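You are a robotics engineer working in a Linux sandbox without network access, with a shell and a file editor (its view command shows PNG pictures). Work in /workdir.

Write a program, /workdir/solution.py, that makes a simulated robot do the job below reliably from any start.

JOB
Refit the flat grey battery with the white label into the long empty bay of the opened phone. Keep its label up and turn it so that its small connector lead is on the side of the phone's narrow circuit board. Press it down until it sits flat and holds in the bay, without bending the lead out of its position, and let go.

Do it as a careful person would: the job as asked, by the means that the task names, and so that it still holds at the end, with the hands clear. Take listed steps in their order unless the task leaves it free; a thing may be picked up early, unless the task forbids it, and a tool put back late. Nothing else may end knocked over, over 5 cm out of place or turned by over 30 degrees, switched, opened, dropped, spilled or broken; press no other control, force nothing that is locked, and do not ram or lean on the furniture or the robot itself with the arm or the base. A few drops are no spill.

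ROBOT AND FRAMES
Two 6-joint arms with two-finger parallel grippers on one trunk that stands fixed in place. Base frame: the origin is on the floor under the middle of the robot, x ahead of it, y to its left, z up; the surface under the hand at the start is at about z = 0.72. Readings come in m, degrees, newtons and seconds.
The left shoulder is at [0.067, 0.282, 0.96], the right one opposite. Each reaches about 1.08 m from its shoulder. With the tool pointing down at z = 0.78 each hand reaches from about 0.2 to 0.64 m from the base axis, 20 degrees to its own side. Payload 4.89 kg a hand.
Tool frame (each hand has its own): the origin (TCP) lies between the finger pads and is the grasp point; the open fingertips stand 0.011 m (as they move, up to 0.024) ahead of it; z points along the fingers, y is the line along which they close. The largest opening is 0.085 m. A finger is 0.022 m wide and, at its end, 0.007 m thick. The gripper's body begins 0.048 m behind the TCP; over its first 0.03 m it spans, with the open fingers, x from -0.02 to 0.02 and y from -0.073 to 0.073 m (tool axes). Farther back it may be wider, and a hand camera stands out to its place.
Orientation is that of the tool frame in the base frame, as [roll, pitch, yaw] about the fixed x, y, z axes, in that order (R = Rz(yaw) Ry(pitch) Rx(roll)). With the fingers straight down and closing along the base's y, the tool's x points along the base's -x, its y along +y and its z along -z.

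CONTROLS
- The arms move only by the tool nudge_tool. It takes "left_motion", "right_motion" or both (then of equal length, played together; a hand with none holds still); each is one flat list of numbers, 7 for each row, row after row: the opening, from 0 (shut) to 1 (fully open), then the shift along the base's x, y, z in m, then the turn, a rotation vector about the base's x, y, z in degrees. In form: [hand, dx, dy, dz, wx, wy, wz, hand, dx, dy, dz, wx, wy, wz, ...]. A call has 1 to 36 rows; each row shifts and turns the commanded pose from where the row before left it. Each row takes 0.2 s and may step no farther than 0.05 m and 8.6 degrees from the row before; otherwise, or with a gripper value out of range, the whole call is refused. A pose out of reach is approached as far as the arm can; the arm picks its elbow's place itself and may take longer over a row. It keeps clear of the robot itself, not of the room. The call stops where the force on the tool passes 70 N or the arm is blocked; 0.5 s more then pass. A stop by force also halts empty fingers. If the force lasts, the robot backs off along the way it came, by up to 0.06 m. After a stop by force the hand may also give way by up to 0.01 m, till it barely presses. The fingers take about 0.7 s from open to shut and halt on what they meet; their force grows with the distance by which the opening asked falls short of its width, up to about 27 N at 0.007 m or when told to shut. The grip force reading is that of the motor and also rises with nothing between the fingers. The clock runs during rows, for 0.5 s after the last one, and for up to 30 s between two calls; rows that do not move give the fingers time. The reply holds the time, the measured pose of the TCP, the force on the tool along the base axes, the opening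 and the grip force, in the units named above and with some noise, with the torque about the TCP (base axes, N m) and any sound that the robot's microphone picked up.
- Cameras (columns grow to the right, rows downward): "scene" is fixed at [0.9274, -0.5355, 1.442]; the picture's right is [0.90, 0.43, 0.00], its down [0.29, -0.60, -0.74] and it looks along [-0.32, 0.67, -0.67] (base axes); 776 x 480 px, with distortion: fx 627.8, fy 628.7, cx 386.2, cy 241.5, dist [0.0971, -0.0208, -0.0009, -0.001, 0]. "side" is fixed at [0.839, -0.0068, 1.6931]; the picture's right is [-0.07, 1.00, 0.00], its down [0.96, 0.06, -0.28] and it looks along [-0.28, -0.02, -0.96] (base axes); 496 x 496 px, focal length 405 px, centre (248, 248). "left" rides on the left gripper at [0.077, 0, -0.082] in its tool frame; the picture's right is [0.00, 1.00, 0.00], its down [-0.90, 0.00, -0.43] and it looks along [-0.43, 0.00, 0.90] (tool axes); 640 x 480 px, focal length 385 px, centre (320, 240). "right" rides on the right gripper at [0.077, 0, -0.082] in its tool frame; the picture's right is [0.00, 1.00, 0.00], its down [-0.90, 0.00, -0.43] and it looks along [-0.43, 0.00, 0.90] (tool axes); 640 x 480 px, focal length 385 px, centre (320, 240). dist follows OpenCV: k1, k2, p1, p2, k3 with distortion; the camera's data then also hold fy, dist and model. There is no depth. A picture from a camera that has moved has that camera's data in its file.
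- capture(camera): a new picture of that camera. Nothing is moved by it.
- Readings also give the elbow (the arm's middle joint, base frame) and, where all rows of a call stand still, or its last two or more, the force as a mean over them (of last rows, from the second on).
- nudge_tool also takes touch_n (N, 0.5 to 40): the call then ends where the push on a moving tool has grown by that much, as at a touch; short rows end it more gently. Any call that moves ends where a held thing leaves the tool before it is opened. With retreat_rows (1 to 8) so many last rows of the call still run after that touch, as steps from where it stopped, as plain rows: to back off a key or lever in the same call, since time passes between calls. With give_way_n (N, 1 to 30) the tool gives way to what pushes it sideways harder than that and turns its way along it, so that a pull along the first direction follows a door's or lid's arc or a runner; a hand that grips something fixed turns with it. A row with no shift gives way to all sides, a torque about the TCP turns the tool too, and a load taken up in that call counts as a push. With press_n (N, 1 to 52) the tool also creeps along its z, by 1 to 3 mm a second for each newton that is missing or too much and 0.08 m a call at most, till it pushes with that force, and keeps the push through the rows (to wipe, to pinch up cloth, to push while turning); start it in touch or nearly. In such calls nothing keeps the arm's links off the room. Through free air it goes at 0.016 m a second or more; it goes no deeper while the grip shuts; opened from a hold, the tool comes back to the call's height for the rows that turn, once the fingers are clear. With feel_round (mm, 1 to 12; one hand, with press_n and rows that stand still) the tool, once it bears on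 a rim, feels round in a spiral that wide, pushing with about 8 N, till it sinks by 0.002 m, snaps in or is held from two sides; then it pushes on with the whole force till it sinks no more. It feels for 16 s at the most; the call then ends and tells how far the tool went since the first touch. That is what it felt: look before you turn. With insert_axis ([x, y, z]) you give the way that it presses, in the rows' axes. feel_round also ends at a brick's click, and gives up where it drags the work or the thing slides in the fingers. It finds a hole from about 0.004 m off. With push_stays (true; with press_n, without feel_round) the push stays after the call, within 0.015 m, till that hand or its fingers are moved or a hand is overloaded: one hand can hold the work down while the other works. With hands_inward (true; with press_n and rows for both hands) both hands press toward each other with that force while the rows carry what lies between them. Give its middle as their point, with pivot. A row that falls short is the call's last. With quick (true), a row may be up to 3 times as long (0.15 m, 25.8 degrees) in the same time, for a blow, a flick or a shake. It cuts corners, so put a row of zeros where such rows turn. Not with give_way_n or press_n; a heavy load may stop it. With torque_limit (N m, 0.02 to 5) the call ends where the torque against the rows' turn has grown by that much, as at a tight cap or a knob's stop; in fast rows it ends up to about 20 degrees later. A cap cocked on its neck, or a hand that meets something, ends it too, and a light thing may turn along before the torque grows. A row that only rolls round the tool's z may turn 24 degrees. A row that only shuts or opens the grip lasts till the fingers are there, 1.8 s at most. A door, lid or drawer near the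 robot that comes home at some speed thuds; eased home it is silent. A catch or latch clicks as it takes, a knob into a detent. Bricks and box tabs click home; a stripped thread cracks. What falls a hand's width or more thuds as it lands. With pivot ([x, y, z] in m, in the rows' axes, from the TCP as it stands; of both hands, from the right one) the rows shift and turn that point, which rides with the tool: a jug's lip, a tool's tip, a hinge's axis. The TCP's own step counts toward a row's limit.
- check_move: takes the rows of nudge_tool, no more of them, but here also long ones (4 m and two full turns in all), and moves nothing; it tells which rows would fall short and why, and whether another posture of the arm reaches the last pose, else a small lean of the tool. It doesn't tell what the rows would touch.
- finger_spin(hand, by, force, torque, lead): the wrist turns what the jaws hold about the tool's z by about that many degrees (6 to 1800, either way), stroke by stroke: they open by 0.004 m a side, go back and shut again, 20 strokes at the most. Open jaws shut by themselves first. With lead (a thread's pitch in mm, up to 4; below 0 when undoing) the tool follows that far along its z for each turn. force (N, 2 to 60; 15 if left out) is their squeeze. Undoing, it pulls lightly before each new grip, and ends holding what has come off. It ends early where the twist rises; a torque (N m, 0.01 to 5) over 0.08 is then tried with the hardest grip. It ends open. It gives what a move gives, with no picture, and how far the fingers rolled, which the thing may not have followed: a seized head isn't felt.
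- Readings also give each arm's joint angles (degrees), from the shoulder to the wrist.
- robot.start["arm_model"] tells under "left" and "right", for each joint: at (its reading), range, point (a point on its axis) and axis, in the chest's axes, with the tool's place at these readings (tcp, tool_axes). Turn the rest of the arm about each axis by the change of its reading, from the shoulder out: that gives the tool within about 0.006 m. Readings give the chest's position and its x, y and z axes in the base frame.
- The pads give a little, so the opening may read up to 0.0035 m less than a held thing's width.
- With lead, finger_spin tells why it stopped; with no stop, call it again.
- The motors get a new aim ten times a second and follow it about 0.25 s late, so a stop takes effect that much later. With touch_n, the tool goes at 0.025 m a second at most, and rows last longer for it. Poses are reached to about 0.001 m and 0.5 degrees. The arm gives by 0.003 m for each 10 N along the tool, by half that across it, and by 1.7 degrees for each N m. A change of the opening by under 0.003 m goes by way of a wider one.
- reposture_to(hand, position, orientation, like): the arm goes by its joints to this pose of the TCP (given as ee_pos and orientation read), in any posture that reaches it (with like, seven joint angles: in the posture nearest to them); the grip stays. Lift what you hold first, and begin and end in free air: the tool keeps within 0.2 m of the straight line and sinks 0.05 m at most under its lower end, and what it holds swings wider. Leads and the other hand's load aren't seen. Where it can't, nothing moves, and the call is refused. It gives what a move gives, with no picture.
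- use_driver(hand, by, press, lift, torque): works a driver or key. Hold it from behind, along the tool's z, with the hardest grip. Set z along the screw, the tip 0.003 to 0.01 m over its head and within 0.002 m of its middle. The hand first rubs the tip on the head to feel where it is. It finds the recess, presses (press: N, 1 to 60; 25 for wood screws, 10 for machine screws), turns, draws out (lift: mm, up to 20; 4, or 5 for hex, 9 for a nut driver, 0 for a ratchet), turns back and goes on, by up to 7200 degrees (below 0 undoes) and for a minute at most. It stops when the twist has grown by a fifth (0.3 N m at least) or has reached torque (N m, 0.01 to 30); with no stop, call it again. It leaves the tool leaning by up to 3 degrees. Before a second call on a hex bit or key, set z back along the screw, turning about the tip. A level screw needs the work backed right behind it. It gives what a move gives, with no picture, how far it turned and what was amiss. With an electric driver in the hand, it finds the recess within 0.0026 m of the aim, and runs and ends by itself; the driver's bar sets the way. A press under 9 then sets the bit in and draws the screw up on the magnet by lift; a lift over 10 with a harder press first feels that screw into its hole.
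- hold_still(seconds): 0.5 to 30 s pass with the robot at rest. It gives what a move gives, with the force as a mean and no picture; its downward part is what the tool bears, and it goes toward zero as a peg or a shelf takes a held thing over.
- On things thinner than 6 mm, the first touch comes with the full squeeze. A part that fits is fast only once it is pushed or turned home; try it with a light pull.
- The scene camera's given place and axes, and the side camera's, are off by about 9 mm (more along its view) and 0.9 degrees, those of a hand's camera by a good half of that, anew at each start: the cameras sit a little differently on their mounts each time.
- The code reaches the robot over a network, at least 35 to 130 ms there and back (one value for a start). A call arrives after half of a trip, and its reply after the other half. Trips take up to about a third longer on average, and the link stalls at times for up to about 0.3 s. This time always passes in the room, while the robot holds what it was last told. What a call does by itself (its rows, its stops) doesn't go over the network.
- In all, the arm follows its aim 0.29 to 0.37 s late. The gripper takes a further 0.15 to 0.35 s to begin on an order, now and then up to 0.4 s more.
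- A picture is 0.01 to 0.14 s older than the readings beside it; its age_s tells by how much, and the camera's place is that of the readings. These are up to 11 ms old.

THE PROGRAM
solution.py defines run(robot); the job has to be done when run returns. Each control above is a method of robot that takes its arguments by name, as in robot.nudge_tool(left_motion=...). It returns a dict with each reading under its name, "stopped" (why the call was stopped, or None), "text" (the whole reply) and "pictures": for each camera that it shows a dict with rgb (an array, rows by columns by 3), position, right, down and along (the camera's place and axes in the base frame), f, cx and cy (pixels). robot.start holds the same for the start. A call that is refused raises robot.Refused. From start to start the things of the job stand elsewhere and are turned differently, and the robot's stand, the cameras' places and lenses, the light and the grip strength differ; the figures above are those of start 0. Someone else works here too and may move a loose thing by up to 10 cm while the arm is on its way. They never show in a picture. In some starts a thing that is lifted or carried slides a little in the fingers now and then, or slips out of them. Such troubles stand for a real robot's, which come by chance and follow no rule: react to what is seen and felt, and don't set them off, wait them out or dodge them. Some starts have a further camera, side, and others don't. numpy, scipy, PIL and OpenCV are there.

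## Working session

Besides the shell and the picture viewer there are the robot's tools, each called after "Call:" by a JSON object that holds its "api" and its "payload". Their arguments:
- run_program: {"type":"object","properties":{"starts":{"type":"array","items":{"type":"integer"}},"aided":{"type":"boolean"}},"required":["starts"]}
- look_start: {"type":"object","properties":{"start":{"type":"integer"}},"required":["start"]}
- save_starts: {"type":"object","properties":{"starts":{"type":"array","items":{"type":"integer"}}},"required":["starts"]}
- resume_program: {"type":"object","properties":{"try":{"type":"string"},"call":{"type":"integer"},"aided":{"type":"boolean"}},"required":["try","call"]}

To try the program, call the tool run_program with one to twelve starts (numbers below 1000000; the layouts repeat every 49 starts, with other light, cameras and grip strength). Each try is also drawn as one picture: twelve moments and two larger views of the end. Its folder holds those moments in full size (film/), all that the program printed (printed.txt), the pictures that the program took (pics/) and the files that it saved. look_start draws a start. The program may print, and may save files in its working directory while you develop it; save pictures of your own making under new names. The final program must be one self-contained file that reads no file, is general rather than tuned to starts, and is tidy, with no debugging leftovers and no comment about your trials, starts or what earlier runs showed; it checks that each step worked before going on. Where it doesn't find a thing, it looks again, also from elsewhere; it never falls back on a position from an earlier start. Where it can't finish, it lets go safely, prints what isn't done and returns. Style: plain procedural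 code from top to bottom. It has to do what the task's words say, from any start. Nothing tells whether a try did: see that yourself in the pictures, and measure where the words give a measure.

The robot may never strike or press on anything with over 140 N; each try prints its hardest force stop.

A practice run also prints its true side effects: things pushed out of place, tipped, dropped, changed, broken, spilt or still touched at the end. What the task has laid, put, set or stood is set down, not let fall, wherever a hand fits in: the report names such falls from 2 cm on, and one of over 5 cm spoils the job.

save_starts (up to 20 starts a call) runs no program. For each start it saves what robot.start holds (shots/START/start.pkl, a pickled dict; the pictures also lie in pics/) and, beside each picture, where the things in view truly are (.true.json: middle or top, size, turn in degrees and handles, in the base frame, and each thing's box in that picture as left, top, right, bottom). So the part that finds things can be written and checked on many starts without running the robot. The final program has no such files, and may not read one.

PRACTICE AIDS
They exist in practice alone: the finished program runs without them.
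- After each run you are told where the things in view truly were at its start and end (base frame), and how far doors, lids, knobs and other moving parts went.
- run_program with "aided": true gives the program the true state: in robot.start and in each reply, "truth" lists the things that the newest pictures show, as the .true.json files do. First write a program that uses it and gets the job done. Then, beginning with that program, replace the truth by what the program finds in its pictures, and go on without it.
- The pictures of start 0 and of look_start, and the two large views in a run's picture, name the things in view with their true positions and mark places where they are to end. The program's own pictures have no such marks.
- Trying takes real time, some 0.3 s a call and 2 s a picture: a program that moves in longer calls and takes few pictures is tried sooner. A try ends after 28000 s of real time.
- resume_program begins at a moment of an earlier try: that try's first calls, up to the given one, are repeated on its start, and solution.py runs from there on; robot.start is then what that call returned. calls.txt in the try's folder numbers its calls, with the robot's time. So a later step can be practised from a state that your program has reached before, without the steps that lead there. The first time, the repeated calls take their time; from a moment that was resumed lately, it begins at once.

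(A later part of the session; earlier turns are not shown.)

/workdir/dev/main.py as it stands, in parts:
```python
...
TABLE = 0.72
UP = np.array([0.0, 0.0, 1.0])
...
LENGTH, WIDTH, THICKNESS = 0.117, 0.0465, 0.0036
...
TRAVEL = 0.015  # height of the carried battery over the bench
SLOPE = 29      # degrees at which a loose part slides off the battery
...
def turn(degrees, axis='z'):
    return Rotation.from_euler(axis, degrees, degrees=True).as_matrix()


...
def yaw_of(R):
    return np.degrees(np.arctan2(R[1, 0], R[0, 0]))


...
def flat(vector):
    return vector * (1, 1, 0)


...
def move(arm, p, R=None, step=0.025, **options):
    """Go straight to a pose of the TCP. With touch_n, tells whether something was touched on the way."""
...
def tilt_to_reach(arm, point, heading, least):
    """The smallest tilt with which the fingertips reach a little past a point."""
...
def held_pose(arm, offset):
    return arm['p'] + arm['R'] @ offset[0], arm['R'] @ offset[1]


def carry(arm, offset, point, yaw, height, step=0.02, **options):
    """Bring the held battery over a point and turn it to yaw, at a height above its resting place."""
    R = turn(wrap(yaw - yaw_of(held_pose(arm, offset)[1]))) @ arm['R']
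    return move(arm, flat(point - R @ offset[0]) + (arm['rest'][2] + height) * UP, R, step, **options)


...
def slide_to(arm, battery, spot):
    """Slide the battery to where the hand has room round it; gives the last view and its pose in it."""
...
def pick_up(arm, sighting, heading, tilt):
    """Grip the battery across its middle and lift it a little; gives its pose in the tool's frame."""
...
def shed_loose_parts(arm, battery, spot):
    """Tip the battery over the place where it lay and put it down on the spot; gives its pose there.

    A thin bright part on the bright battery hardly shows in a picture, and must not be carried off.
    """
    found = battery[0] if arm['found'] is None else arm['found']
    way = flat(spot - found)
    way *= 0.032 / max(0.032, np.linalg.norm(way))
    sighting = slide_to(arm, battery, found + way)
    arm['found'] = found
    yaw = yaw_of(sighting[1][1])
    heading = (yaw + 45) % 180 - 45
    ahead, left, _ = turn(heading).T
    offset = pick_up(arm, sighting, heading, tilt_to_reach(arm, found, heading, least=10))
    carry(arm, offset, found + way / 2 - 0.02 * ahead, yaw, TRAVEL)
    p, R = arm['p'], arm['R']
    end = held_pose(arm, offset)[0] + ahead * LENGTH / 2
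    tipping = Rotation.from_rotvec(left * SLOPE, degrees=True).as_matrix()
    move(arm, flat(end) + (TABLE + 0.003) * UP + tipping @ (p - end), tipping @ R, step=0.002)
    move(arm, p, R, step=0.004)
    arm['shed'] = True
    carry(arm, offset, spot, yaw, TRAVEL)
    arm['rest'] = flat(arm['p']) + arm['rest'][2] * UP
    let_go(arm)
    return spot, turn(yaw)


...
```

```bash
cd /workdir; cp dev/main.py dev/main_v3.py; python - <<'EOF'
s = open('dev/main.py').read()
old = s[s.index("    found = battery[0] if arm['found'] is None else arm['found']\n"):s.index("    carry(arm, offset, spot, yaw, TRAVEL)\n    arm['rest']")]
new = '''    if arm['found'] is None:  # drawn out lengthwise, it does not spin what leans on it
        found = battery[0]
        _, battery = slide_to(arm, battery, found + 0.02 * battery[1][:, 0])
        arm['found'] = flat(battery[0])
    found = arm['found']
    way = flat(spot - found)
    way *= 0.032 / max(0.032, np.linalg.norm(way))
    sighting = slide_to(arm, battery, found + way)
    yaw = yaw_of(sighting[1][1])
    heading = (yaw + 45) % 180 - 45
    ahead, left, _ = turn(heading).T
    offset = pick_up(arm, sighting, heading, tilt_to_reach(arm, found, heading, least=10))
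    carry(arm, offset, found + way / 2, yaw, TRAVEL)
    p, R = arm['p'], arm['R']
    end = held_pose(arm, offset)[0] + ahead * LENGTH / 2
    tipping = Rotation.from_rotvec(left * SLOPE, degrees=True).as_matrix()
    move(arm, flat(end) + (TABLE + 0.003) * UP + tipping @ (p - end), tipping @ R, step=0.002)
    arm['shed'] = True
    move(arm, p, R, step=0.004)
'''
s = s.replace(old, new)
open('dev/main.py','w').write(s)
EOF
cat dev/main.py dev/debug_tail.py > solution.py; grep -n "def shed_loose_parts" -A32 dev/main.py
```

```text
551:def shed_loose_parts(arm, battery, spot):
552-    """Tip the battery over the place where it lay and put it down on the spot; gives its pose there.
553-
554-    A thin bright part on the bright battery hardly shows in a picture, and must not be carried off.
555-    """
556-    if arm['found'] is None:  # drawn out lengthwise, it does not spin what leans on it
557-        found = battery[0]
558-        _, battery = slide_to(arm, battery, found + 0.02 * battery[1][:, 0])
559-        arm['found'] = flat(battery[0])
560-    found = arm['found']
561-    way = flat(spot - found)
562-    way *= 0.032 / max(0.032, np.linalg.norm(way))
563-    sighting = slide_to(arm, battery, found + way)
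564-    yaw = yaw_of(sighting[1][1])
565-    heading = (yaw + 45) % 180 - 45
566-    ahead, left, _ = turn(heading).T
567-    offset = pick_up(arm, sighting, heading, tilt_to_reach(arm, found, heading, least=10))
568-    carry(arm, offset, found + way / 2, yaw, TRAVEL)
569-    p, R = arm['p'], arm['R']
570-    end = held_pose(arm, offset)[0] + ahead * LENGTH / 2
571-    tipping = Rotation.from_rotvec(left * SLOPE, degrees=True).as_matrix()
572-    move(arm, flat(end) + (TABLE + 0.003) * UP + tipping @ (p - end), tipping @ R, step=0.002)
573-    arm['shed'] = True
574-    move(arm, p, R, step=0.004)
575-    carry(arm, offset, spot, yaw, TRAVEL)
576-    arm['rest'] = flat(arm['p']) + arm['rest'][2] * UP
577-    let_go(arm)
578-    return spot, turn(yaw)
579-
580-
581-def lay_in(arm, offset, phone, lane):
582-    """Carry the battery low to the bay, line it up just over the rim and let go."""
583-    for point in (arm['p'][0], lane, 0), (seat_of(phone)[0] - 0.04, lane, 0), seat_of(phone):
```

Call:
{"api": "run_program", "payload": {"starts": [0,19,30,26,48,4,39], "aided": true}}

```text
start 0: the program ran to its end; ended at 725 s after 621 calls; force stops 0; side effects: none; picture: runs/030_start0/film.png
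truly, at the start (base frame, m): opened phone middle [0.926, 0.035, 0.723], turned -4.0 degrees; navy curtain middle [0.674, -0.332, 1.033], its own corners [[0.654, -0.499, 0.153], [0.683, -0.158, 0.154], [0.687, -0.155, 1.91], [0.669, -0.5, 1.91]], 2% lying open; alcohol bottle cap middle [0.45, -0.05, 0.822], turned 90.0 degrees; alcohol bottle middle [0.45, -0.05, 0.766], turned 90.0 degrees; plastic spudger middle [0.55, 0.35, 0.723], turned 90.0 degrees; parts case handle middle [0.465, 0.1, 0.806], turned to -0.0 degrees (shut 0.0, open 178.0); parts case lid middle [0.45, 0.1, 0.792], turned to -0.0 degrees (shut 0.0, open 100.0); parts case latch middle [0.492, 0.1, 0.756], turned to 0.0 degrees (shut 0.0, open 80.0); teal precision screwdriver middle [0.55, 0.156, 0.728], turned 90.0 degrees; rosin block middle [0.446, 0.122, 0.731], turned 95.0 degrees; glass screen guard middle [0.702, 0.321, 0.72], turned 142.0 degrees; aluminium parts case middle [0.45, 0.1, 0.745], turned 90.0 degrees; driver swivel cap middle [0.55, 0.087, 0.726], turned to 0.0 degrees (shut 0.0, open 360.0); sealed cleaner tin middle [0.779, 0.223, 0.788], turned 83.0 degrees; spare flex board middle [0.438, 0.076, 0.736], turned 113.0 degrees; amber tape roll middle [0.444, 0.074, 0.729], turned 87.0 degrees
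truly, at the end (base frame, m): opened phone middle [0.926, 0.035, 0.723], turned -4.0 degrees; toothpick pot cap middle [0.814, -0.085, 0.784], turned 89.0 degrees; phone battery lead middle [0.757, 0.083, 0.723], turned to -0.0 degrees (shut 0.0, open 95.0); phone battery middle [0.791, 0.056, 0.722], turned -90.0 degrees; toothpick pot middle [0.814, -0.085, 0.752], turned 89.0 degrees; alcohol bottle cap middle [0.45, -0.05, 0.822], turned 90.0 degrees; board screw middle [0.856, 0.014, 0.724], turned -4.0 degrees; board screw middle [0.856, 0.055, 0.724], turned -4.0 degrees; board screw middle [0.866, 0.021, 0.725], turned -4.0 degrees; sealed cleaner tin middle [0.779, 0.223, 0.788], turned 83.0 degrees; battery cover middle [0.83, 0.134, 0.72], turned -15.0 degrees; phone display middle [0.827, 0.217, 0.792], turned 173.0 degrees; alcohol bottle middle [0.45, -0.05, 0.766], turned 90.0 degrees; driver swivel cap middle [0.55, 0.087, 0.726], turned to 0.0 degrees (shut 0.0, open 360.0); sim tray middle [0.911, -0.078, 0.746], turned 96.0 degrees; sim card middle [0.915, -0.077, 0.747], turned 96.0 degrees
truly, parts that move: parts case handle turns from 0 (shut) to 178 (open) degrees: -0 at the start, -0 to -0 on the way, -0 at the end; parts case lid turns from 0 (shut) to 100 (open) degrees: -0 at the start, -0 to -0 on the way, -0 at the end; parts case latch turns from 0 (shut) to 80 (open) degrees: 0 at the start, 0 to 0 on the way, 0 at the end; driver swivel cap turns from 0 (shut) to 360 (open) degrees: 0 at the start, 0 to 0 on the way, 0 at the end; phone battery lead turns from 0 (shut) to 95 (open) degrees: -0 at the start, -0 to -0 on the way, -0 at the end
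Setback: the battery is not where it should be
Setback: the fingers did not get a good hold
Setback: the fingers did not get a good hold
Setback: the fingers did not get a good hold
Setback: the fingers did not get a good hold
Setback: the fingers did not get a good hold
Setback: the fingers did not get a good hold
Setback: the fingers did not get a good hold
Setback: the fingers did not get a good hold
Setback: the fingers did not get a good hold
Setback: the fingers did not get a good hold
Setback: the fingers did not get a good hold
Setback: the fingers did not get a good hold
Setback: the fingers did not get a good hold
Setback: the fingers did not get a good hold
Setback: the fingers did not get a good hold
Setback: the fingers did not get a good hold
Setback: the fingers did not get a good hold
Setback: the fingers did not get a good hold
Setback: the fingers did not get a good hold
Not done: the battery is not seated in the bay.

start 19: the program ran to its end; ended at 679 s after 621 calls; force stops 0; side effects: none; picture: runs/030_start19/film.png
truly, at the start (base frame, m): opened phone middle [0.88, -0.046, 0.723], turned 2.0 degrees; navy curtain middle [0.624, -0.432, 1.033], its own corners [[0.605, -0.599, 0.153], [0.633, -0.258, 0.154], [0.637, -0.255, 1.91], [0.619, -0.6, 1.91]], 2% lying open; lamp lower arm middle [0.839, 0.258, 0.942], turned to -0.0 degrees (shut -15.0, open 35.0); sealed cleaner tin middle [0.729, 0.124, 0.788], turned 83.0 degrees; phone display middle [0.777, 0.118, 0.792], turned 173.0 degrees; glass screen guard middle [0.652, 0.221, 0.72], turned 142.0 degrees; white wiping rag middle [0.743, 0.263, 0.724], its own corners [[0.743, 0.165, 0.721], [0.678, 0.257, 0.721], [0.746, 0.357, 0.721], [0.681, 0.271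, 0.723]], 58% lying open; lamp swivel middle [0.818, 0.288, 0.767], turned to -0.0 degrees (shut -70.0, open 70.0); alcohol bottle cap middle [0.4, -0.15, 0.822], turned 90.0 degrees; nipper handle middle [0.787, 0.19, 0.728], turned to -0.0 degrees (shut 0.0, open 28.0); repair book cover middle [0.645, 0.388, 0.734], turned to -0.0 degrees (shut 0.0, open 180.0); repair book middle [0.645, 0.388, 0.727], turned 86.0 degrees; black flex board middle [0.808, 0.187, 0.721], turned 90.0 degrees; steel nippers middle [0.811, 0.17, 0.723], turned 90.0 degrees; plastic spudger middle [0.5, 0.25, 0.723], turned 90.0 degrees; alcohol bottle middle [0.4, -0.15, 0.766], turned 90.0 degrees
truly, at the end (base frame, m): opened phone middle [0.88, -0.046, 0.723], turned 2.0 degrees; sealed cleaner tin middle [0.729, 0.124, 0.788], turned 83.0 degrees; phone display middle [0.777, 0.118, 0.792], turned 173.0 degrees; phone battery lead middle [0.711, -0.017, 0.723], turned to -0.0 degrees (shut 0.0, open 95.0); battery cover middle [0.773, 0.028, 0.72], turned -13.0 degrees; alcohol bottle cap middle [0.4, -0.15, 0.822], turned 90.0 degrees; phone battery middle [0.744, -0.044, 0.722], turned -90.0 degrees; board screw middle [0.822, -0.066, 0.725], turned 2.0 degrees; board screw middle [0.813, -0.074, 0.724], turned 2.0 degrees; navy curtain middle [0.624, -0.432, 1.033], its own corners [[0.605, -0.599, 0.153], [0.633, -0.258, 0.154], [0.637, -0.255, 1.91], [0.619, -0.6, 1.91]], 2% lying open; toothpick pot cap middle [0.764, -0.183, 0.784], turned 91.0 degrees; black mini screwdriver middle [0.868, 0.117, 0.724], turned 58.0 degrees; alcohol bottle middle [0.4, -0.15, 0.766], turned 90.0 degrees; steel probe middle [0.862, 0.095, 0.722], turned 60.0 degrees; suction cup middle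 [0.825, 0.149, 0.726], turned 90.0 degrees; opening pick middle [0.872, 0.083, 0.72], turned 78.0 degrees
truly, parts that move: lamp lower arm turns from -15 (shut) to 35 (open) degrees: -0 at the start, -0 to -0 on the way, -0 at the end; lamp swivel turns from -70 (shut) to 70 (open) degrees: -0 at the start, -0 to -0 on the way, -0 at the end; nipper handle turns from 0 (shut) to 28 (open) degrees: -0 at the start, -0 to -0 on the way, -0 at the end; repair book cover turns from 0 (shut) to 180 (open) degrees: -0 at the start, -0 to -0 on the way, -0 at the end; parts case handle turns from 0 (shut) to 178 (open) degrees: -0 at the start, -0 to -0 on the way, -0 at the end; phone battery lead turns from 0 (shut) to 95 (open) degrees: -0 at the start, -0 to -0 on the way, -0 at the end; driver swivel cap turns from 0 (shut) to 360 (open) degrees: 0 at the start, 0 to 0 on the way, 0 at the end; parts case latch turns from 0 (shut) to 80 (open) degrees: 0 at the start, 0 to 0 on the way, 0 at the end
Setback: the battery is not where it should be
Setback: the fingers did not get a good hold
Setback: the fingers did not get a good hold
Setback: the fingers did not get a good hold
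Setback: the fingers did not get a good hold
Setback: the fingers did not get a good hold
Setback: the fingers did not get a good hold
Setback: the fingers did not get a good hold
Setback: the fingers did not get a good hold
Setback: the fingers did not get a good hold
Setback: the fingers did not get a good hold
Setback: the fingers did not get a good hold
Setback: the fingers did not get a good hold
Setback: the fingers did not get a good hold
Setback: the fingers did not get a good hold
Setback: the fingers did not get a good hold
Setback: the fingers did not get a good hold
Setback: the fingers did not get a good hold
Setback: the fingers did not get a good hold
Setback: the battery slipped out of the fingers
Not done: the battery is not seated in the bay.

start 30: the program ran to its end; ended at 704 s after 621 calls; force stops 0; side effects: none; picture: runs/030_start30/film.png
truly, at the start (base frame, m): opened phone middle [0.833, -0.065, 0.723], turned -8.0 degrees; lamp lower arm middle [0.789, 0.258, 0.942], turned to -0.0 degrees (shut -15.0, open 35.0); lamp swivel middle [0.768, 0.288, 0.767], turned to -0.0 degrees (shut -70.0, open 70.0); alcohol bottle cap middle [0.35, -0.15, 0.822], turned 90.0 degrees; navy curtain middle [0.574, -0.432, 1.033], its own corners [[0.554, -0.599, 0.153], [0.583, -0.258, 0.154], [0.587, -0.255, 1.91], [0.569, -0.6, 1.91]], 2% lying open; desk lamp middle [0.807, 0.277, 0.739], turned 90.0 degrees; white wiping rag middle [0.693, 0.263, 0.724], its own corners [[0.693, 0.164, 0.721], [0.629, 0.256, 0.721], [0.696, 0.357, 0.721], [0.631, 0.271, 0.723]], 58% lying open; alcohol bottle middle [0.35, -0.15, 0.766], turned 90.0 degrees; phone display middle [0.727, 0.117, 0.792], turned 173.0 degrees; nipper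 handle middle [0.737, 0.19, 0.728], turned to -0.0 degrees (shut 0.0, open 28.0); toothpick pot cap middle [0.709, -0.176, 0.784], turned 90.0 degrees; sealed cleaner tin middle [0.679, 0.123, 0.788], turned 83.0 degrees; black flex board middle [0.758, 0.186, 0.721], turned 90.0 degrees; red dust cloth middle [0.81, 0.439, 0.725], its own corners [[0.767, 0.365, 0.729], [0.768, 0.366, 0.73], [0.849, 0.366, 0.731], [0.854, 0.368, 0.723]], 18% lying open; toothpick middle [0.7, -0.179, 0.753], turned 90.0 degrees; blue eraser middle [0.881, 0.365, 0.724], turned 86.0 degrees
truly, at the end (base frame, m): opened phone middle [0.833, -0.065, 0.723], turned -8.0 degrees; alcohol bottle cap middle [0.35, -0.15, 0.822], turned 90.0 degrees; phone display middle [0.727, 0.117, 0.792], turned 173.0 degrees; sealed cleaner tin middle [0.679, 0.123, 0.788], turned 83.0 degrees; alcohol bottle middle [0.35, -0.15, 0.766], turned 90.0 degrees; battery cover middle [0.743, 0.032, 0.72], turned -30.0 degrees; board screw middle [0.765, -0.041, 0.724], turned -8.0 degrees; phone battery middle [0.691, -0.043, 0.722], turned -90.0 degrees; phone battery lead middle [0.657, -0.016, 0.723], turned to -0.0 degrees (shut 0.0, open 95.0); board screw middle [0.772, -0.075, 0.725], turned -8.0 degrees; board screw middle [0.762, -0.081, 0.724], turned -8.0 degrees; black mini screwdriver middle [0.818, 0.116, 0.724], turned 58.0 degrees; steel probe middle [0.812, 0.095, 0.722], turned 60.0 degrees; opening pick middle [0.822, 0.083, 0.72], turned 78.0 degrees; suction cup middle [0.775, 0.149, 0.726], turned 90.0 degrees; cleaning toothbrush middle [0.813, 0.134, 0.725], turned -120.0 degrees
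truly, parts that move: lamp lower arm turns from -15 (shut) to 35 (open) degrees: -0 at the start, -0 to -0 on the way, -0 at the end; lamp swivel turns from -70 (shut) to 70 (open) degrees: -0 at the start, -0 to -0 on the way, -0 at the end; nipper handle turns from 0 (shut) to 28 (open) degrees: -0 at the start, -0 to -0 on the way, -0 at the end; repair book cover turns from 0 (shut) to 180 (open) degrees: -0 at the start, -0 to -0 on the way, -0 at the end; parts case handle turns from 0 (shut) to 178 (open) degrees: -0 at the start, -0 to -0 on the way, -0 at the end; phone battery lead turns from 0 (shut) to 95 (open) degrees: -0 at the start, -0 to -0 on the way, -0 at the end; parts case lid turns from 0 (shut) to 100 (open) degrees: -0 at the start, -0 to -0 on the way, -0 at the end; driver swivel cap turns from 0 (shut) to 360 (open) degrees: 0 at the start, 0 to 0 on the way, 0 at the end
Setback: the battery is not where it should be
Setback: the fingers did not get a good hold
Setback: the fingers did not get a good hold
Setback: the fingers did not get a good hold
Setback: the fingers did not get a good hold
Setback: the fingers did not get a good hold
Setback: the fingers did not get a good hold
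Setback: the fingers did not get a good hold
Setback: the fingers did not get a good hold
Setback: the fingers did not get a good hold
Setback: the fingers did not get a good hold
Setback: the fingers did not get a good hold
Setback: the fingers did not get a good hold
Setback: the fingers did not get a good hold
Setback: the fingers did not get a good hold
Setback: the fingers did not get a good hold
Setback: the fingers did not get a good hold
Setback: the fingers did not get a good hold
Setback: the battery slipped out of the fingers
Setback: the fingers did not get a good hold
Not done: the battery is not seated in the bay.

start 26: the program ran to its end; ended at 339 s after 267 calls; force stops 0; side effects: none; picture: runs/030_start26/film.png
truly, at the start (base frame, m): opened phone middle [0.922, 0.007, 0.723], turned 22.0 degrees; lamp lower arm middle [0.839, 0.308, 0.942], turned to -0.0 degrees (shut -15.0, open 35.0); sealed cleaner tin middle [0.729, 0.173, 0.788], turned 83.0 degrees; phone display middle [0.777, 0.167, 0.792], turned 173.0 degrees; navy curtain middle [0.624, -0.382, 1.033], its own corners [[0.604, -0.549, 0.153], [0.633, -0.208, 0.154], [0.637, -0.205, 1.91], [0.619, -0.55, 1.91]], 2% lying open; glass screen guard middle [0.652, 0.271, 0.72], turned 142.0 degrees; alcohol bottle cap middle [0.4, -0.1, 0.822], turned 90.0 degrees; white wiping rag middle [0.743, 0.313, 0.724], its own corners [[0.743, 0.214, 0.721], [0.679, 0.306, 0.721], [0.746, 0.407, 0.721], [0.681, 0.321, 0.723]], 58% lying open; lamp swivel middle [0.818, 0.338, 0.767], turned to -0.0 degrees (shut -70.0, open 70.0); nipper handle middle [0.787, 0.24, 0.728], turned to -0.0 degrees (shut 0.0, open 28.0); steel nippers middle [0.811, 0.22,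 0.723], turned 90.0 degrees; black flex board middle [0.808, 0.236, 0.721], turned 90.0 degrees; suction cup middle [0.825, 0.199, 0.726], turned 90.0 degrees; alcohol bottle middle [0.4, -0.1, 0.766], turned 90.0 degrees; lamp upper arm middle [0.864, 0.254, 1.186], turned to -0.0 degrees (shut -30.0, open 30.0); repair book cover middle [0.645, 0.438, 0.734], turned to -0.0 degrees (shut 0.0, open 180.0)
truly, at the end (base frame, m): opened phone middle [0.923, 0.007, 0.723], turned 22.0 degrees; phone display middle [0.777, 0.167, 0.792], turned 173.0 degrees; sealed cleaner tin middle [0.729, 0.173, 0.788], turned 83.0 degrees; toothpick pot cap middle [0.765, -0.131, 0.784], turned 90.0 degrees; alcohol bottle cap middle [0.4, -0.1, 0.822], turned 90.0 degrees; battery cover middle [0.799, 0.042, 0.72], turned -22.0 degrees; toothpick middle [0.765, -0.13, 0.751], turned 87.0 degrees; toothpick middle [0.773, -0.13, 0.753], turned 90.0 degrees; toothpick pot middle [0.765, -0.131, 0.752], turned 90.0 degrees; toothpick middle [0.774, -0.134, 0.753], turned 90.0 degrees; toothpick middle [0.761, -0.139, 0.753], turned 88.0 degrees; toothpick middle [0.775, -0.138, 0.753], turned 90.0 degrees; toothpick middle [0.77, -0.14, 0.753], turned 90.0 degrees; board screw middle [0.87, -0.043, 0.724], turned 22.0 degrees; board screw middle [0.875, -0.033, 0.725], turned 22.0 degrees; alcohol bottle middle [0.4, -0.1, 0.766], turned 90.0 degrees
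truly, parts that move: lamp lower arm turns from -15 (shut) to 35 (open) degrees: -0 at the start, -0 to -0 on the way, -0 at the end; lamp swivel turns from -70 (shut) to 70 (open) degrees: -0 at the start, -0 to -0 on the way, -0 at the end; nipper handle turns from 0 (shut) to 28 (open) degrees: -0 at the start, -0 to -0 on the way, -0 at the end; lamp upper arm turns from -30 (shut) to 30 (open) degrees: -0 at the start, -0 to -0 on the way, -0 at the end; repair book cover turns from 0 (shut) to 180 (open) degrees: -0 at the start, -0 to -0 on the way, -0 at the end; phone battery lead turns from 0 (shut) to 95 (open) degrees: -0 at the start, -0 to -0 on the way, -0 at the end; parts case handle turns from 0 (shut) to 178 (open) degrees: -0 at the start, -0 to -0 on the way, -0 at the end; driver swivel cap turns from 0 (shut) to 360 (open) degrees: 0 at the start, 0 to 0 on the way, 0 at the end
Setback: the battery is not where it should be
Setback: the fingers did not get a good hold
Setback: the fingers did not get a good hold
Setback: the battery slipped out of the fingers
Setback: the battery is not where it should be
Setback: the battery slipped out of the fingers
Setback: the battery slipped out of the fingers
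Done: the battery sits in the bay.

start 48: the program ran to its end; ended at 682 s after 621 calls; force stops 0; side effects: none; picture: runs/030_start48/film.png
truly, at the start (base frame, m): opened phone middle [0.912, 0.073, 0.723], turned 14.0 degrees; navy curtain middle [0.624, -0.332, 1.033], its own corners [[0.604, -0.499, 0.153], [0.633, -0.158, 0.154], [0.637, -0.155, 1.91], [0.619, -0.5, 1.91]], 2% lying open; alcohol bottle cap middle [0.4, -0.05, 0.822], turned 90.0 degrees; sealed cleaner tin middle [0.729, 0.223, 0.788], turned 83.0 degrees; lamp lower arm middle [0.839, 0.358, 0.942], turned to -0.0 degrees (shut -15.0, open 35.0); glass screen guard middle [0.652, 0.321, 0.72], turned 142.0 degrees; phone display middle [0.777, 0.217, 0.792], turned 173.0 degrees; plastic spudger middle [0.5, 0.35, 0.723], turned 90.0 degrees; alcohol bottle middle [0.4, -0.05, 0.766], turned 90.0 degrees; toothpick pot cap middle [0.759, -0.076, 0.784], turned 90.0 degrees; white wiping rag middle [0.743, 0.363, 0.724], its own corners [[0.743, 0.264, 0.721], [0.679, 0.356, 0.721], [0.746, 0.457, 0.721], [0.681, 0.371, 0.723]], 58% lying open; teal precision screwdriver middle [0.5, 0.156, 0.728], turned 90.0 degrees; nipper handle middle [0.787, 0.29, 0.728], turned to -0.0 degrees (shut 0.0, open 28.0); repair book cover middle [0.645, 0.488, 0.734], turned to -0.0 degrees (shut 0.0, open 180.0); parts case handle middle [0.415, 0.1, 0.806], turned to -0.0 degrees (shut 0.0, open 178.0); lamp swivel middle [0.818, 0.388, 0.767], turned to -0.0 degrees (shut -70.0, open 70.0)
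truly, at the end (base frame, m): opened phone middle [0.912, 0.073, 0.723], turned 14.0 degrees; toothpick pot cap middle [0.76, -0.082, 0.784], turned 90.0 degrees; alcohol bottle cap middle [0.4, -0.05, 0.822], turned 90.0 degrees; toothpick middle [0.756, -0.076, 0.752], turned 93.0 degrees; toothpick middle [0.76, -0.077, 0.752], turned 93.0 degrees; toothpick middle [0.764, -0.08, 0.751], turned 90.0 degrees; toothpick middle [0.767, -0.083, 0.752], turned 91.0 degrees; toothpick pot middle [0.76, -0.082, 0.752], turned 90.0 degrees; toothpick middle [0.766, -0.087, 0.753], turned 91.0 degrees; phone battery middle [0.744, 0.059, 0.722], turned -90.0 degrees; toothpick middle [0.763, -0.092, 0.753], turned 90.0 degrees; phone battery lead middle [0.711, 0.087, 0.723], turned to -0.0 degrees (shut 0.0, open 95.0); battery cover middle [0.796, 0.13, 0.72], turned 43.0 degrees; sim tray middle [0.861, -0.078, 0.746], turned 96.0 degrees; phone display middle [0.777, 0.217, 0.792], turned 173.0 degrees; sealed cleaner tin middle [0.729, 0.223, 0.788], turned 83.0 degrees
truly, parts that move: lamp lower arm turns from -15 (shut) to 35 (open) degrees: -0 at the start, -0 to -0 on the way, -0 at the end; nipper handle turns from 0 (shut) to 28 (open) degrees: -0 at the start, -0 to -0 on the way, -0 at the end; repair book cover turns from 0 (shut) to 180 (open) degrees: -0 at the start, -0 to -0 on the way, -0 at the end; parts case handle turns from 0 (shut) to 178 (open) degrees: -0 at the start, -0 to -0 on the way, -0 at the end; lamp swivel turns from -70 (shut) to 70 (open) degrees: -0 at the start, -0 to -0 on the way, -0 at the end; parts case lid turns from 0 (shut) to 100 (open) degrees: -0 at the start, -0 to -0 on the way, -0 at the end; phone battery lead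 turns from 0 (shut) to 95 (open) degrees: -0 at the start, -0 to -0 on the way, -0 at the end; driver swivel cap turns from 0 (shut) to 360 (open) degrees: 0 at the start, 0 to 0 on the way, 0 at the end
Setback: the battery is not where it should be
Setback: the fingers did not get a good hold
Setback: the fingers did not get a good hold
Setback: the fingers did not get a good hold
Setback: the fingers did not get a good hold
Setback: the fingers did not get a good hold
Setback: the fingers did not get a good hold
Setback: the fingers did not get a good hold
Setback: the fingers did not get a good hold
Setback: the fingers did not get a good hold
Setback: the fingers did not get a good hold
Setback: the fingers did not get a good hold
Setback: the fingers did not get a good hold
Setback: the fingers did not get a good hold
Setback: the fingers did not get a good hold
Setback: the fingers did not get a good hold
Setback: the fingers did not get a good hold
Setback: the fingers did not get a good hold
Setback: the fingers did not get a good hold
Setback: the fingers did not get a good hold
Not done: the battery is not seated in the bay.

start 4: the program ran to its end; ended at 639 s after 529 calls; force stops 0; side effects: none; picture: runs/030_start4/film.png
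truly, at the start (base frame, m): opened phone middle [0.927, -0.008, 0.723], turned 5.0 degrees; plastic spudger middle [0.55, 0.3, 0.723], turned 90.0 degrees; navy curtain middle [0.674, -0.382, 1.033], its own corners [[0.654, -0.549, 0.153], [0.683, -0.208, 0.154], [0.687, -0.205, 1.91], [0.669, -0.55, 1.91]], 2% lying open; glass screen guard middle [0.702, 0.271, 0.72], turned 142.0 degrees; alcohol bottle cap middle [0.45, -0.1, 0.822], turned 90.0 degrees; teal precision screwdriver middle [0.55, 0.106, 0.728], turned 90.0 degrees; parts case handle middle [0.465, 0.05, 0.806], turned to -0.0 degrees (shut 0.0, open 178.0); parts case lid middle [0.45, 0.05, 0.792], turned to -0.0 degrees (shut 0.0, open 100.0); sealed cleaner tin middle [0.779, 0.173, 0.788], turned 83.0 degrees; parts case latch middle [0.492, 0.05, 0.756], turned to 0.0 degrees (shut 0.0, open 80.0); repair book cover middle [0.695, 0.438, 0.734], turned to -0.0 degrees (shut 0.0, open 180.0); repair book middle [0.695, 0.438, 0.727], turned 86.0 degrees; rosin block middle [0.446, 0.072, 0.731], turned 95.0 degrees; driver swivel cap middle [0.55, 0.037, 0.726], turned to 0.0 degrees (shut 0.0, open 360.0); aluminium parts case middle [0.45, 0.05, 0.745], turned 90.0 degrees; alcohol bottle middle [0.45, -0.1, 0.766], turned 90.0 degrees
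truly, at the end (base frame, m): opened phone middle [0.927, -0.009, 0.723], turned 5.0 degrees; sealed cleaner tin middle [0.779, 0.173, 0.788], turned 83.0 degrees; alcohol bottle cap middle [0.45, -0.1, 0.822], turned 90.0 degrees; phone display middle [0.827, 0.167, 0.792], turned 173.0 degrees; toothpick pot cap middle [0.817, -0.136, 0.784], turned 90.0 degrees; board screw middle [0.855, -0.001, 0.724], turned 5.0 degrees; board screw middle [0.862, -0.041, 0.724], turned 5.0 degrees; board screw middle [0.87, -0.033, 0.725], turned 5.0 degrees; toothpick pot middle [0.817, -0.136, 0.752], turned 90.0 degrees; toothpick middle [0.821, -0.146, 0.753], turned 90.0 degrees; driver swivel cap middle [0.55, 0.037, 0.726], turned to 0.0 degrees (shut 0.0, open 360.0); teal precision screwdriver middle [0.55, 0.106, 0.728], turned 90.0 degrees; navy curtain middle [0.674, -0.382, 1.033], its own corners [[0.654, -0.549, 0.153], [0.683, -0.208, 0.154], [0.687, -0.205, 1.91], [0.669, -0.55, 1.91]], 2% lying open; alcohol bottle middle [0.45, -0.1, 0.766], turned 90.0 degrees; phone battery lead middle [0.898, -0.034, 0.724], turned to -0.0 degrees (shut 0.0, open 95.0); board screw middle [0.895, -0.046, 0.723], turned 5.0 degrees
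truly, parts that move: parts case handle turns from 0 (shut) to 178 (open) degrees: -0 at the start, -0 to -0 on the way, -0 at the end; parts case lid turns from 0 (shut) to 100 (open) degrees: -0 at the start, -0 to -0 on the way, -0 at the end; parts case latch turns from 0 (shut) to 80 (open) degrees: 0 at the start, 0 to 0 on the way, 0 at the end; repair book cover turns from 0 (shut) to 180 (open) degrees: -0 at the start, -0 to -0 on the way, -0 at the end; driver swivel cap turns from 0 (shut) to 360 (open) degrees: 0 at the start, 0 to 0 on the way, 0 at the end; phone battery lead turns from 0 (shut) to 95 (open) degrees: -0 at the start, -0 to -0 on the way, -0 at the end
Setback: the battery is not where it should be
Setback: the fingers did not get a good hold
Setback: the fingers did not get a good hold
Setback: the fingers did not get a good hold
Setback: the fingers did not get a good hold
Setback: the fingers did not get a good hold
Setback: the fingers did not get a good hold
Setback: the fingers did not get a good hold
Setback: the fingers did not get a good hold
Setback: the fingers did not get a good hold
Setback: the fingers did not get a good hold
Setback: the fingers did not get a good hold
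Setback: the fingers did not get a good hold
Setback: the fingers did not get a good hold
Done: the battery sits in the bay.

start 39: the program ran to its end; ended at 691 s after 621 calls; force stops 0; side effects: none; picture: runs/030_start39/film.png
truly, at the start (base frame, m): opened phone middle [0.905, 0.01, 0.723], turned 14.0 degrees; navy curtain middle [0.624, -0.382, 1.033], its own corners [[0.604, -0.549, 0.153], [0.633, -0.208, 0.154], [0.637, -0.205, 1.91], [0.619, -0.55, 1.91]], 2% lying open; lamp lower arm middle [0.839, 0.308, 0.942], turned to -0.0 degrees (shut -15.0, open 35.0); glass screen guard middle [0.652, 0.271, 0.72], turned 142.0 degrees; sealed cleaner tin middle [0.729, 0.173, 0.788], turned 83.0 degrees; repair book cover middle [0.645, 0.438, 0.734], turned to -0.0 degrees (shut 0.0, open 180.0); repair book middle [0.645, 0.438, 0.727], turned 86.0 degrees; plastic spudger middle [0.5, 0.3, 0.723], turned 90.0 degrees; white wiping rag middle [0.743, 0.313, 0.724], its own corners [[0.743, 0.214, 0.721], [0.679, 0.306, 0.721], [0.746, 0.407, 0.721], [0.681, 0.321, 0.723]], 58% lying open; alcohol bottle cap middle [0.4, -0.1, 0.822], turned 90.0 degrees; phone display middle [0.777, 0.167, 0.792], turned 173.0 degrees; lamp swivel middle [0.818, 0.338, 0.767], turned to -0.0 degrees (shut -70.0, open 70.0); nipper handle middle [0.787, 0.24, 0.728], turned to -0.0 degrees (shut 0.0, open 28.0); black flex board middle [0.808, 0.236, 0.721], turned 90.0 degrees; alcohol bottle middle [0.4, -0.1, 0.766], turned 90.0 degrees; steel nippers middle [0.811, 0.22, 0.723], turned 90.0 degrees
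truly, at the end (base frame, m): opened phone middle [0.905, 0.01, 0.723], turned 14.0 degrees; phone battery lead middle [0.707, 0.033, 0.723], turned to -0.0 degrees (shut 0.0, open 95.0); phone battery middle [0.741, 0.006, 0.722], turned -90.0 degrees; battery cover middle [0.755, 0.05, 0.724], turned 1.0 degrees; sealed cleaner tin middle [0.729, 0.173, 0.788], turned 83.0 degrees; phone display middle [0.777, 0.167, 0.792], turned 173.0 degrees; toothpick pot cap middle [0.765, -0.137, 0.784], turned 88.0 degrees; alcohol bottle cap middle [0.4, -0.1, 0.822], turned 90.0 degrees; toothpick pot middle [0.765, -0.137, 0.752], turned 88.0 degrees; toothpick middle [0.763, -0.145, 0.752], turned 88.0 degrees; toothpick middle [0.77, -0.147, 0.753], turned 88.0 degrees; navy curtain middle [0.624, -0.382, 1.033], its own corners [[0.604, -0.549, 0.153], [0.633, -0.208, 0.154], [0.637, -0.205, 1.91], [0.619, -0.55, 1.91]], 2% lying open; sim tray middle [0.861, -0.128, 0.746], turned 96.0 degrees; sim card middle [0.865, -0.127, 0.747], turned 96.0 degrees; phone case middle [0.866, -0.131, 0.749], turned 133.0 degrees; black mini screwdriver middle [0.868, 0.166, 0.724], turned 58.0 degrees
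truly, parts that move: lamp lower arm turns from -15 (shut) to 35 (open) degrees: -0 at the start, -0 to -0 on the way, -0 at the end; repair book cover turns from 0 (shut) to 180 (open) degrees: -0 at the start, -0 to -0 on the way, -0 at the end; lamp swivel turns from -70 (shut) to 70 (open) degrees: -0 at the start, -0 to -0 on the way, -0 at the end; nipper handle turns from 0 (shut) to 28 (open) degrees: -0 at the start, -0 to -0 on the way, -0 at the end; phone battery lead turns from 0 (shut) to 95 (open) degrees: -0 at the start, -0 to -0 on the way, -0 at the end; parts case handle turns from 0 (shut) to 178 (open) degrees: -0 at the start, -0 to -0 on the way, -0 at the end; driver swivel cap turns from 0 (shut) to 360 (open) degrees: 0 at the start, 0 to 0 on the way, 0 at the end; parts case latch turns from 0 (shut) to 80 (open) degrees: 0 at the start, 0 to 0 on the way, 0 at the end
Setback: the battery is not where it should be
Setback: the fingers did not get a good hold
Setback: the fingers did not get a good hold
Setback: the fingers did not get a good hold
Setback: the fingers did not get a good hold
Setback: the fingers did not get a good hold
Setback: the fingers did not get a good hold
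Setback: the fingers did not get a good hold
Setback: the fingers did not get a good hold
Setback: the fingers did not get a good hold
Setback: the fingers did not get a good hold
Setback: the fingers did not get a good hold
Setback: the fingers did not get a good hold
Setback: the fingers did not get a good hold
Setback: the fingers did not get a good hold
Setback: the fingers did not get a good hold
Setback: the fingers did not get a good hold
Setback: the fingers did not get a good hold
Setback: the battery slipped out of the fingers
Setback: the battery slipped out of the fingers
Not done: the battery is not seated in the bay.
```

```bash
cd /workdir; head -75 runs/030_start19/trace.txt | cut -c1-220; for s in 0 19 30 26 48 4 39; do echo == $s; grep -E "OBJ battery|SLIDE" runs/030_start$s/trace.txt | head -6; done
```

```text
  1.5 d [-100.    0.    0.]  -> [665.2 236.  952.7] [0.0, -180.0] F [-0.2, -0.1, -0.2] o 0.0854  
  2.3 d [0.  0.  7.3]  -> [666.1 236.5 960. ] [0.0, -180.0] F [0.4, 0.6, 0.3] o 0.0854  
  4.3 d [ -36.1 -216.5    0. ]  -> [625.5  19.8 959.3] [0.0, -179.9] F [0.5, -0.5, -1.1] o 0.0854  
   OBJ battery cover ([0.774, 0.033, 0.723], -11.0, 16)
   OBJ phone display ([0.777, 0.118, 0.792], 173.0, 114)
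   #0 B 0.84/0.49 [773.8 -25.  717.4] yaw -88.5 sl 1.5 err [ 3.8  5.  -2.6] 1.5 (1.6s)
  8.4 d [ 94.4   0.2 -39. ]  -> [720.3  19.5 920.1] [14.7, -180.0] F [-0.3, 0.8, 0.6] o 0.0854  
   #1 B 0.91/0.44 [774.9 -25.7 718.9] yaw -88.7 sl 1.5 err [ 4.9  4.3 -1.1] 1.3 (1.6s)
   #1 P 0.90/0.37 [886.8 -41.4 716.3] yaw 2.4 sl 0.1 err [ 6.8  4.6 -3.7] 0.4 (1.9s)
   lane -28.0
   spot [653.7 -28.  720. ]
   misfit [106.5  -8.8] 91.16 deg, worst 189.40, dz 2.3, slant 1.5
   tilt 0
 14.8 d [  54.8  -44.9 -115.8]  -> [778.  -27.2 804.7] [-0.1, -179.9] F [-0.4, 0.2, 1.6] o 0.0  
   OBJ toothpick pot ([0.759, -0.176, 0.752], 90.0, 0)
   #2 B 0.91/0.45 [774.9 -25.6 715.8] yaw -89.5 sl 0.7 err [ 4.9  4.4 -4.2] 0.5 (0.2s)
   SLIDE at [775.1 -45.7 715.8] way [  0.4 -20.1   0. ] twist 0.0
 17.3 d [ -3.2 -18.8 -38.3]  -> [774.8 -43.8 767.6] [0.0, -179.9] F [-0.5, -0.4, 0.3] o 0.0  
 22.5 d [  0.   0. -26.] {'touch_n': 2.5} -> [775.2 -43.7 747.4] [0.0, -179.9] F [-1.0, -0.6, 0.0] o 0.0 stopped in row 23 (left hand): TOUCH b 
 26.1 d [  0.4 -20.1   0. ] {'press_n': 4} -> [774.6 -63.2 747.5] [0.0, -179.9] F [0.3, 1.1, 1.9] o 0.0  
 27.1 d [ 0.  0. 15.]  -> [774.5 -63.  760.5] [0.0, -179.9] F [-0.1, -0.3, -0.5] o 0.0  
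 28.2 d [ 0.8 17.3 43.7]  -> [775.1 -45.7 804.5] [0.0, 179.6] F [-0.6, 0.7, 0.2] o 0.0  
   OBJ battery cover ([0.773, 0.028, 0.72], -13.0, 0)
   #3 B 0.94/0.50 [774.4 -44.5 715.8] yaw -89.6 sl 0.8 err [ 5.4  3.5 -4.2] 0.4 (0.2s)
   tilt 0
 30.5 d [-0.7  1.4 -0.4]  -> [775.  -43.4 804.7] [0.0, -179.9] F [-0.6, 0.2, -0.7] o 0.0  
   #4 B 0.97/0.26 [774.2 -44.3 716. ] yaw -89.6 sl 0.8 err [ 5.2  3.7 -4. ] 0.4 (0.2s)
   SLIDE at [774.2 -39.9 716. ] way [-31.5   4.2  -0. ] twist 0.0
 32.9 d [ -0.8   3.6 -38.4]  -> [774.7 -40.3 765.8] [0.0, -179.9] F [-0.1, 0.2, 0.3] o 0.0  
 37.6 d [  0.   0. -26.] {'touch_n': 2.5} -> [773.8 -41.4 747.4] [0.0, -179.9] F [1.1, -0.1, -0.1] o 0.0 stopped in row 21 (left hand): TOUCH b 
 41.8 d [-31.5   4.2   0. ] {'press_n': 4} -> [742.9 -36.4 747.4] [0.1, -179.9] F [2.0, 0.0, 4.1] o 0.0  
 42.9 d [ 0.  0. 15.]  -> [742.2 -35.7 760.1] [0.0, -179.9] F [0.5, 0.2, 0.0] o 0.0  
 43.9 d [ 0.5 -4.5 44.1]  -> [742.3 -40.6 804.2] [0.1, 179.6] F [0.5, -0.6, 0.4] o 0.0  
   #5 B 0.00/0.00 [742.7 -40.2   0. ] yaw -89.6 sl 0.0 err [   1.7    3.8 -720. ] 0.4 (0.0s)
Setback: the battery is not where it should be
 47.1 d [ 0.  0. 60.]  -> [742.7 -40.4 862.9] [0.1, 179.6] F [-0.3, -0.1, -0.9] o 0.0  
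 48.8 d [-112.7   60.4   97.1]  -> [629.2  22.3 960.3] [0.2, -179.9] F [0.4, -1.1, -0.4] o 0.0  
 50.6 d [0. 0. 0.]  -> [628.9  22.1 960.4] [0.2, -179.9] F [-0.3, 1.0, -0.8] o 0.085  
   #6 B 0.84/0.44 [744.1 -39.3 717.8] yaw -89.2 sl 1.4 err [ 3.1  4.7 -2.2] 0.8 (1.4s)
 54.5 d [ 91.1  -2.1 -40.4]  -> [720.8  16.5 922.6] [14.6, -179.9] F [0.4, 0.8, 0.5] o 0.085  
   #7 B 0.94/0.37 [745.7 -40.4 718.9] yaw -89.3 sl 1.4 err [ 4.7  3.6 -1.1] 0.7 (1.4s)
   #7 P 0.90/0.35 [886.9 -41.5 716.5] yaw 2.4 sl 0.2 err [ 6.9  4.5 -3.5] 0.4 (1.6s)
   lane -26.1
   spot [653.1 -26.1 720. ]
   misfit [136.3   4.5] 91.69 deg, worst 219.77, dz 2.1, slant 1.3
   tilt 0
 60.6 d [  25.4  -57.3 -117.9]  -> [744.6 -39.7 804.2] [0.0, -179.8] F [0.0, -0.8, 0.3] o 0.0  
   #8 B 0.96/0.44 [745.3 -40.2 716.2] yaw -89.6 sl 0.7 err [ 4.3  3.8 -3.8] 0.4 (0.2s)
   tilt 26
 66.3 d [  0.8  -3.6 -11.7]  -> [745.8 -43.7 792.5] [26.0, -89.8] F [0.7, -0.4, 0.3] o 0.0561  
   #9 B 0.99/0.34 [737.4 -37.4 718.8] yaw -89.9 sl 0.5 err [-3.6  6.6 -1.2] 0.1 (0.2s)
   lens [-3.1 -2.7 -5.4]
 68.8 d [ -5.2  -2.5 -29.6]  -> [742.3 -45.7 764. ] [26.0, -89.8] F [0.1, 0.2, -0.7] o 0.0561  
   #10 B 1.00/0.35 [740.4 -43.2 720.3] yaw -89.8 sl 0.4 err [-0.6  0.8  0.3] 0.2 (0.2s)
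 71.2 d [ -1.8  -0.4 -11.2]  -> [741.5 -48.3 754.1] [25.1, -89.4] F [-1.0, 0.6, 4.2] o 0.0561  
 72.4 d [  0.   0. -16.] {'touch_n': 2.5} -> [740.4 -47.2 753.2] [25.2, -89.4] F [-0.6, 1.5, 1.1] o 0.0561 stopped in row 3 (left hand): TOUCH by 
 73.2 d [0.  0.  1.2]  -> [739.3 -46.1 754.9] [25.9, -89.5] F [0.2, 0.4, 0.5] o 0.0561  
 74.5 d [0. 0. 0.]  -> [739.3 -46.1 754.9] [25.9, -89.5] F [0.4, 0.3, -0.6] o 0.0391  
Setback: the fingers did not get a good hold
 75.7 d [0. 0. 0.]  -> [739.3 -46.1 755. ] [25.9, -89.5] F [-0.7, 0.1, -0.1] o 0.056  
 77.6 d [ 0.  0. 60.]  -> [739.3 -46.9 815.8] [25.8, -89.5] F [-0.9, -0.5, -0.4] o 0.056  
 81.4 d [-109.3   66.9  144.2]  -> [630.3  19.4 959.7] [0.1, 179.8] F [-0.2, -0.5, -0.6] o 0.056  
 82.7 d [0. 0. 0.]  -> [630.1  19.4 959.9] [0.1, 179.8] F [0.1, 0.1, -0.1] o 0.0853  
   #11 B 0.83/0.47 [739.6 -42.6 721.2] yaw -89.5 sl 1.2 err [-1.4  1.4  1.2] 0.5 (1.5s)
 86.6 d [ 89.9   0.6 -39.9]  -> [720.1  20.4 920.1] [14.8, 179.9] F [0.5, 0.6, -0.7] o 0.0853  
   #12 B 0.95/0.35 [740.1 -43.5 721.2] yaw -89.2 sl 1.3 err [-0.9  0.5  1.2] 0.8 (1.4s)
   #12 P 0.90/0.34 [881.5 -44.7 718.5] yaw 2.5 sl 0.1 err [ 1.5  1.3 -1.5] 0.5 (1.6s)
   lane -31.3
   spot [649.6 -31.3 720. ]
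   misfit [136.5   4.3] 91.69 deg, worst 219.99, dz 2.5, slant 1.3
   tilt 0
 92.8 d [  20.8  -63.9 -116.2]  -> [740.6 -41.7 802.4] [-0.1, -180.0] F [0.2, 0.6, -0.6] o 0.0  
   OBJ toothpick pot ([0.76, -0.177, 0.752], 90.0, 0)
   #13 B 0.95/0.27 [740.7 -43.2 719.8] yaw -89.6 sl 0.5 err [-0.3  0.8 -0.2] 0.4 (0.2s)
   tilt 26
== 0
   OBJ battery cover ([0.83, 0.134, 0.722], -14.0, 15)
   SLIDE at [824.9  54.7 719.9] way [ -0.  -19.7   0. ] twist 0.0
   OBJ battery cover ([0.83, 0.134, 0.72], -15.0, 0)
   SLIDE at [825.6  62.3 719.7] way [-31.8   4.9  -0. ] twist 0.0
== 19
   OBJ battery cover ([0.774, 0.033, 0.723], -11.0, 16)
   SLIDE at [775.1 -45.7 715.8] way [  0.4 -20.1   0. ] twist 0.0
   OBJ battery cover ([0.773, 0.028, 0.72], -13.0, 0)
   SLIDE at [774.2 -39.9 716. ] way [-31.5   4.2  -0. ] twist 0.0
== 30
   OBJ battery cover ([0.742, 0.03, 0.724], -24.0, 24)
   SLIDE at [712.4 -52.1 720.2] way [ -0.5 -20.   -0. ] twist 0.0
   OBJ battery cover ([0.743, 0.032, 0.72], -30.0, 0)
   SLIDE at [712.9 -46.4 720.1] way [-31.4   5.6  -0. ] twist 0.0
== 26
   OBJ battery cover ([0.797, 0.045, 0.723], -33.0, 22)
   SLIDE at [763.4  -1.5 728.5] way [ -3.1 -19.8  -0. ] twist 0.0
   OBJ battery cover ([0.799, 0.042, 0.72], -22.0, 0)
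   SLIDE at [761.3   3.  728.4] way [-31.5   4.4  -0. ] twist 0.0
   SLIDE at [747.    3.4 720.1] way [-17.1  -0.4  -0. ] twist 0.0
   SLIDE at [943.8  23.8 722.8] way [-1.3  3.1  0. ] twist 0.9
== 48
   OBJ battery cover ([0.796, 0.13, 0.722], 42.0, 34)
   SLIDE at [773.2  53.8 716.2] way [  1.9 -19.    0. ] twist 0.0
   OBJ battery cover ([0.796, 0.13, 0.72], 43.0, 0)
   SLIDE at [775.9  63.5 716.3] way [-31.1   7.9  -0. ] twist 0.0
== 4
   OBJ battery cover ([0.816, 0.064, 0.724], -8.0, 0)
   SLIDE at [821.7  -5.8 721.1] way [ -1.2 -20.8   0. ] twist 0.0
   OBJ battery cover ([0.817, 0.045, 0.724], -8.0, 0)
   SLIDE at [822.2   1.2 721.2] way [-31.5   4.8  -0. ] twist 0.0
   OBJ battery cover ([0.788, 0.049, 0.724], -8.0, 0)
   OBJ battery cover ([0.787, 0.049, 0.724], -8.0, 0)
== 39
   OBJ battery cover ([0.785, 0.064, 0.724], 1.0, 0)
   SLIDE at [774.7  -3.6 710.9] way [  2.3 -20.4   0. ] twist 0.0
   OBJ battery cover ([0.787, 0.045, 0.724], 1.0, 0)
   SLIDE at [776.4   4.2 711.1] way [-31.5   5.8  -0. ] twist 0.0
   OBJ battery cover ([0.761, 0.049, 0.724], 1.0, 0)
   OBJ battery cover ([0.76, 0.05, 0.724], 1.0, 0)
```

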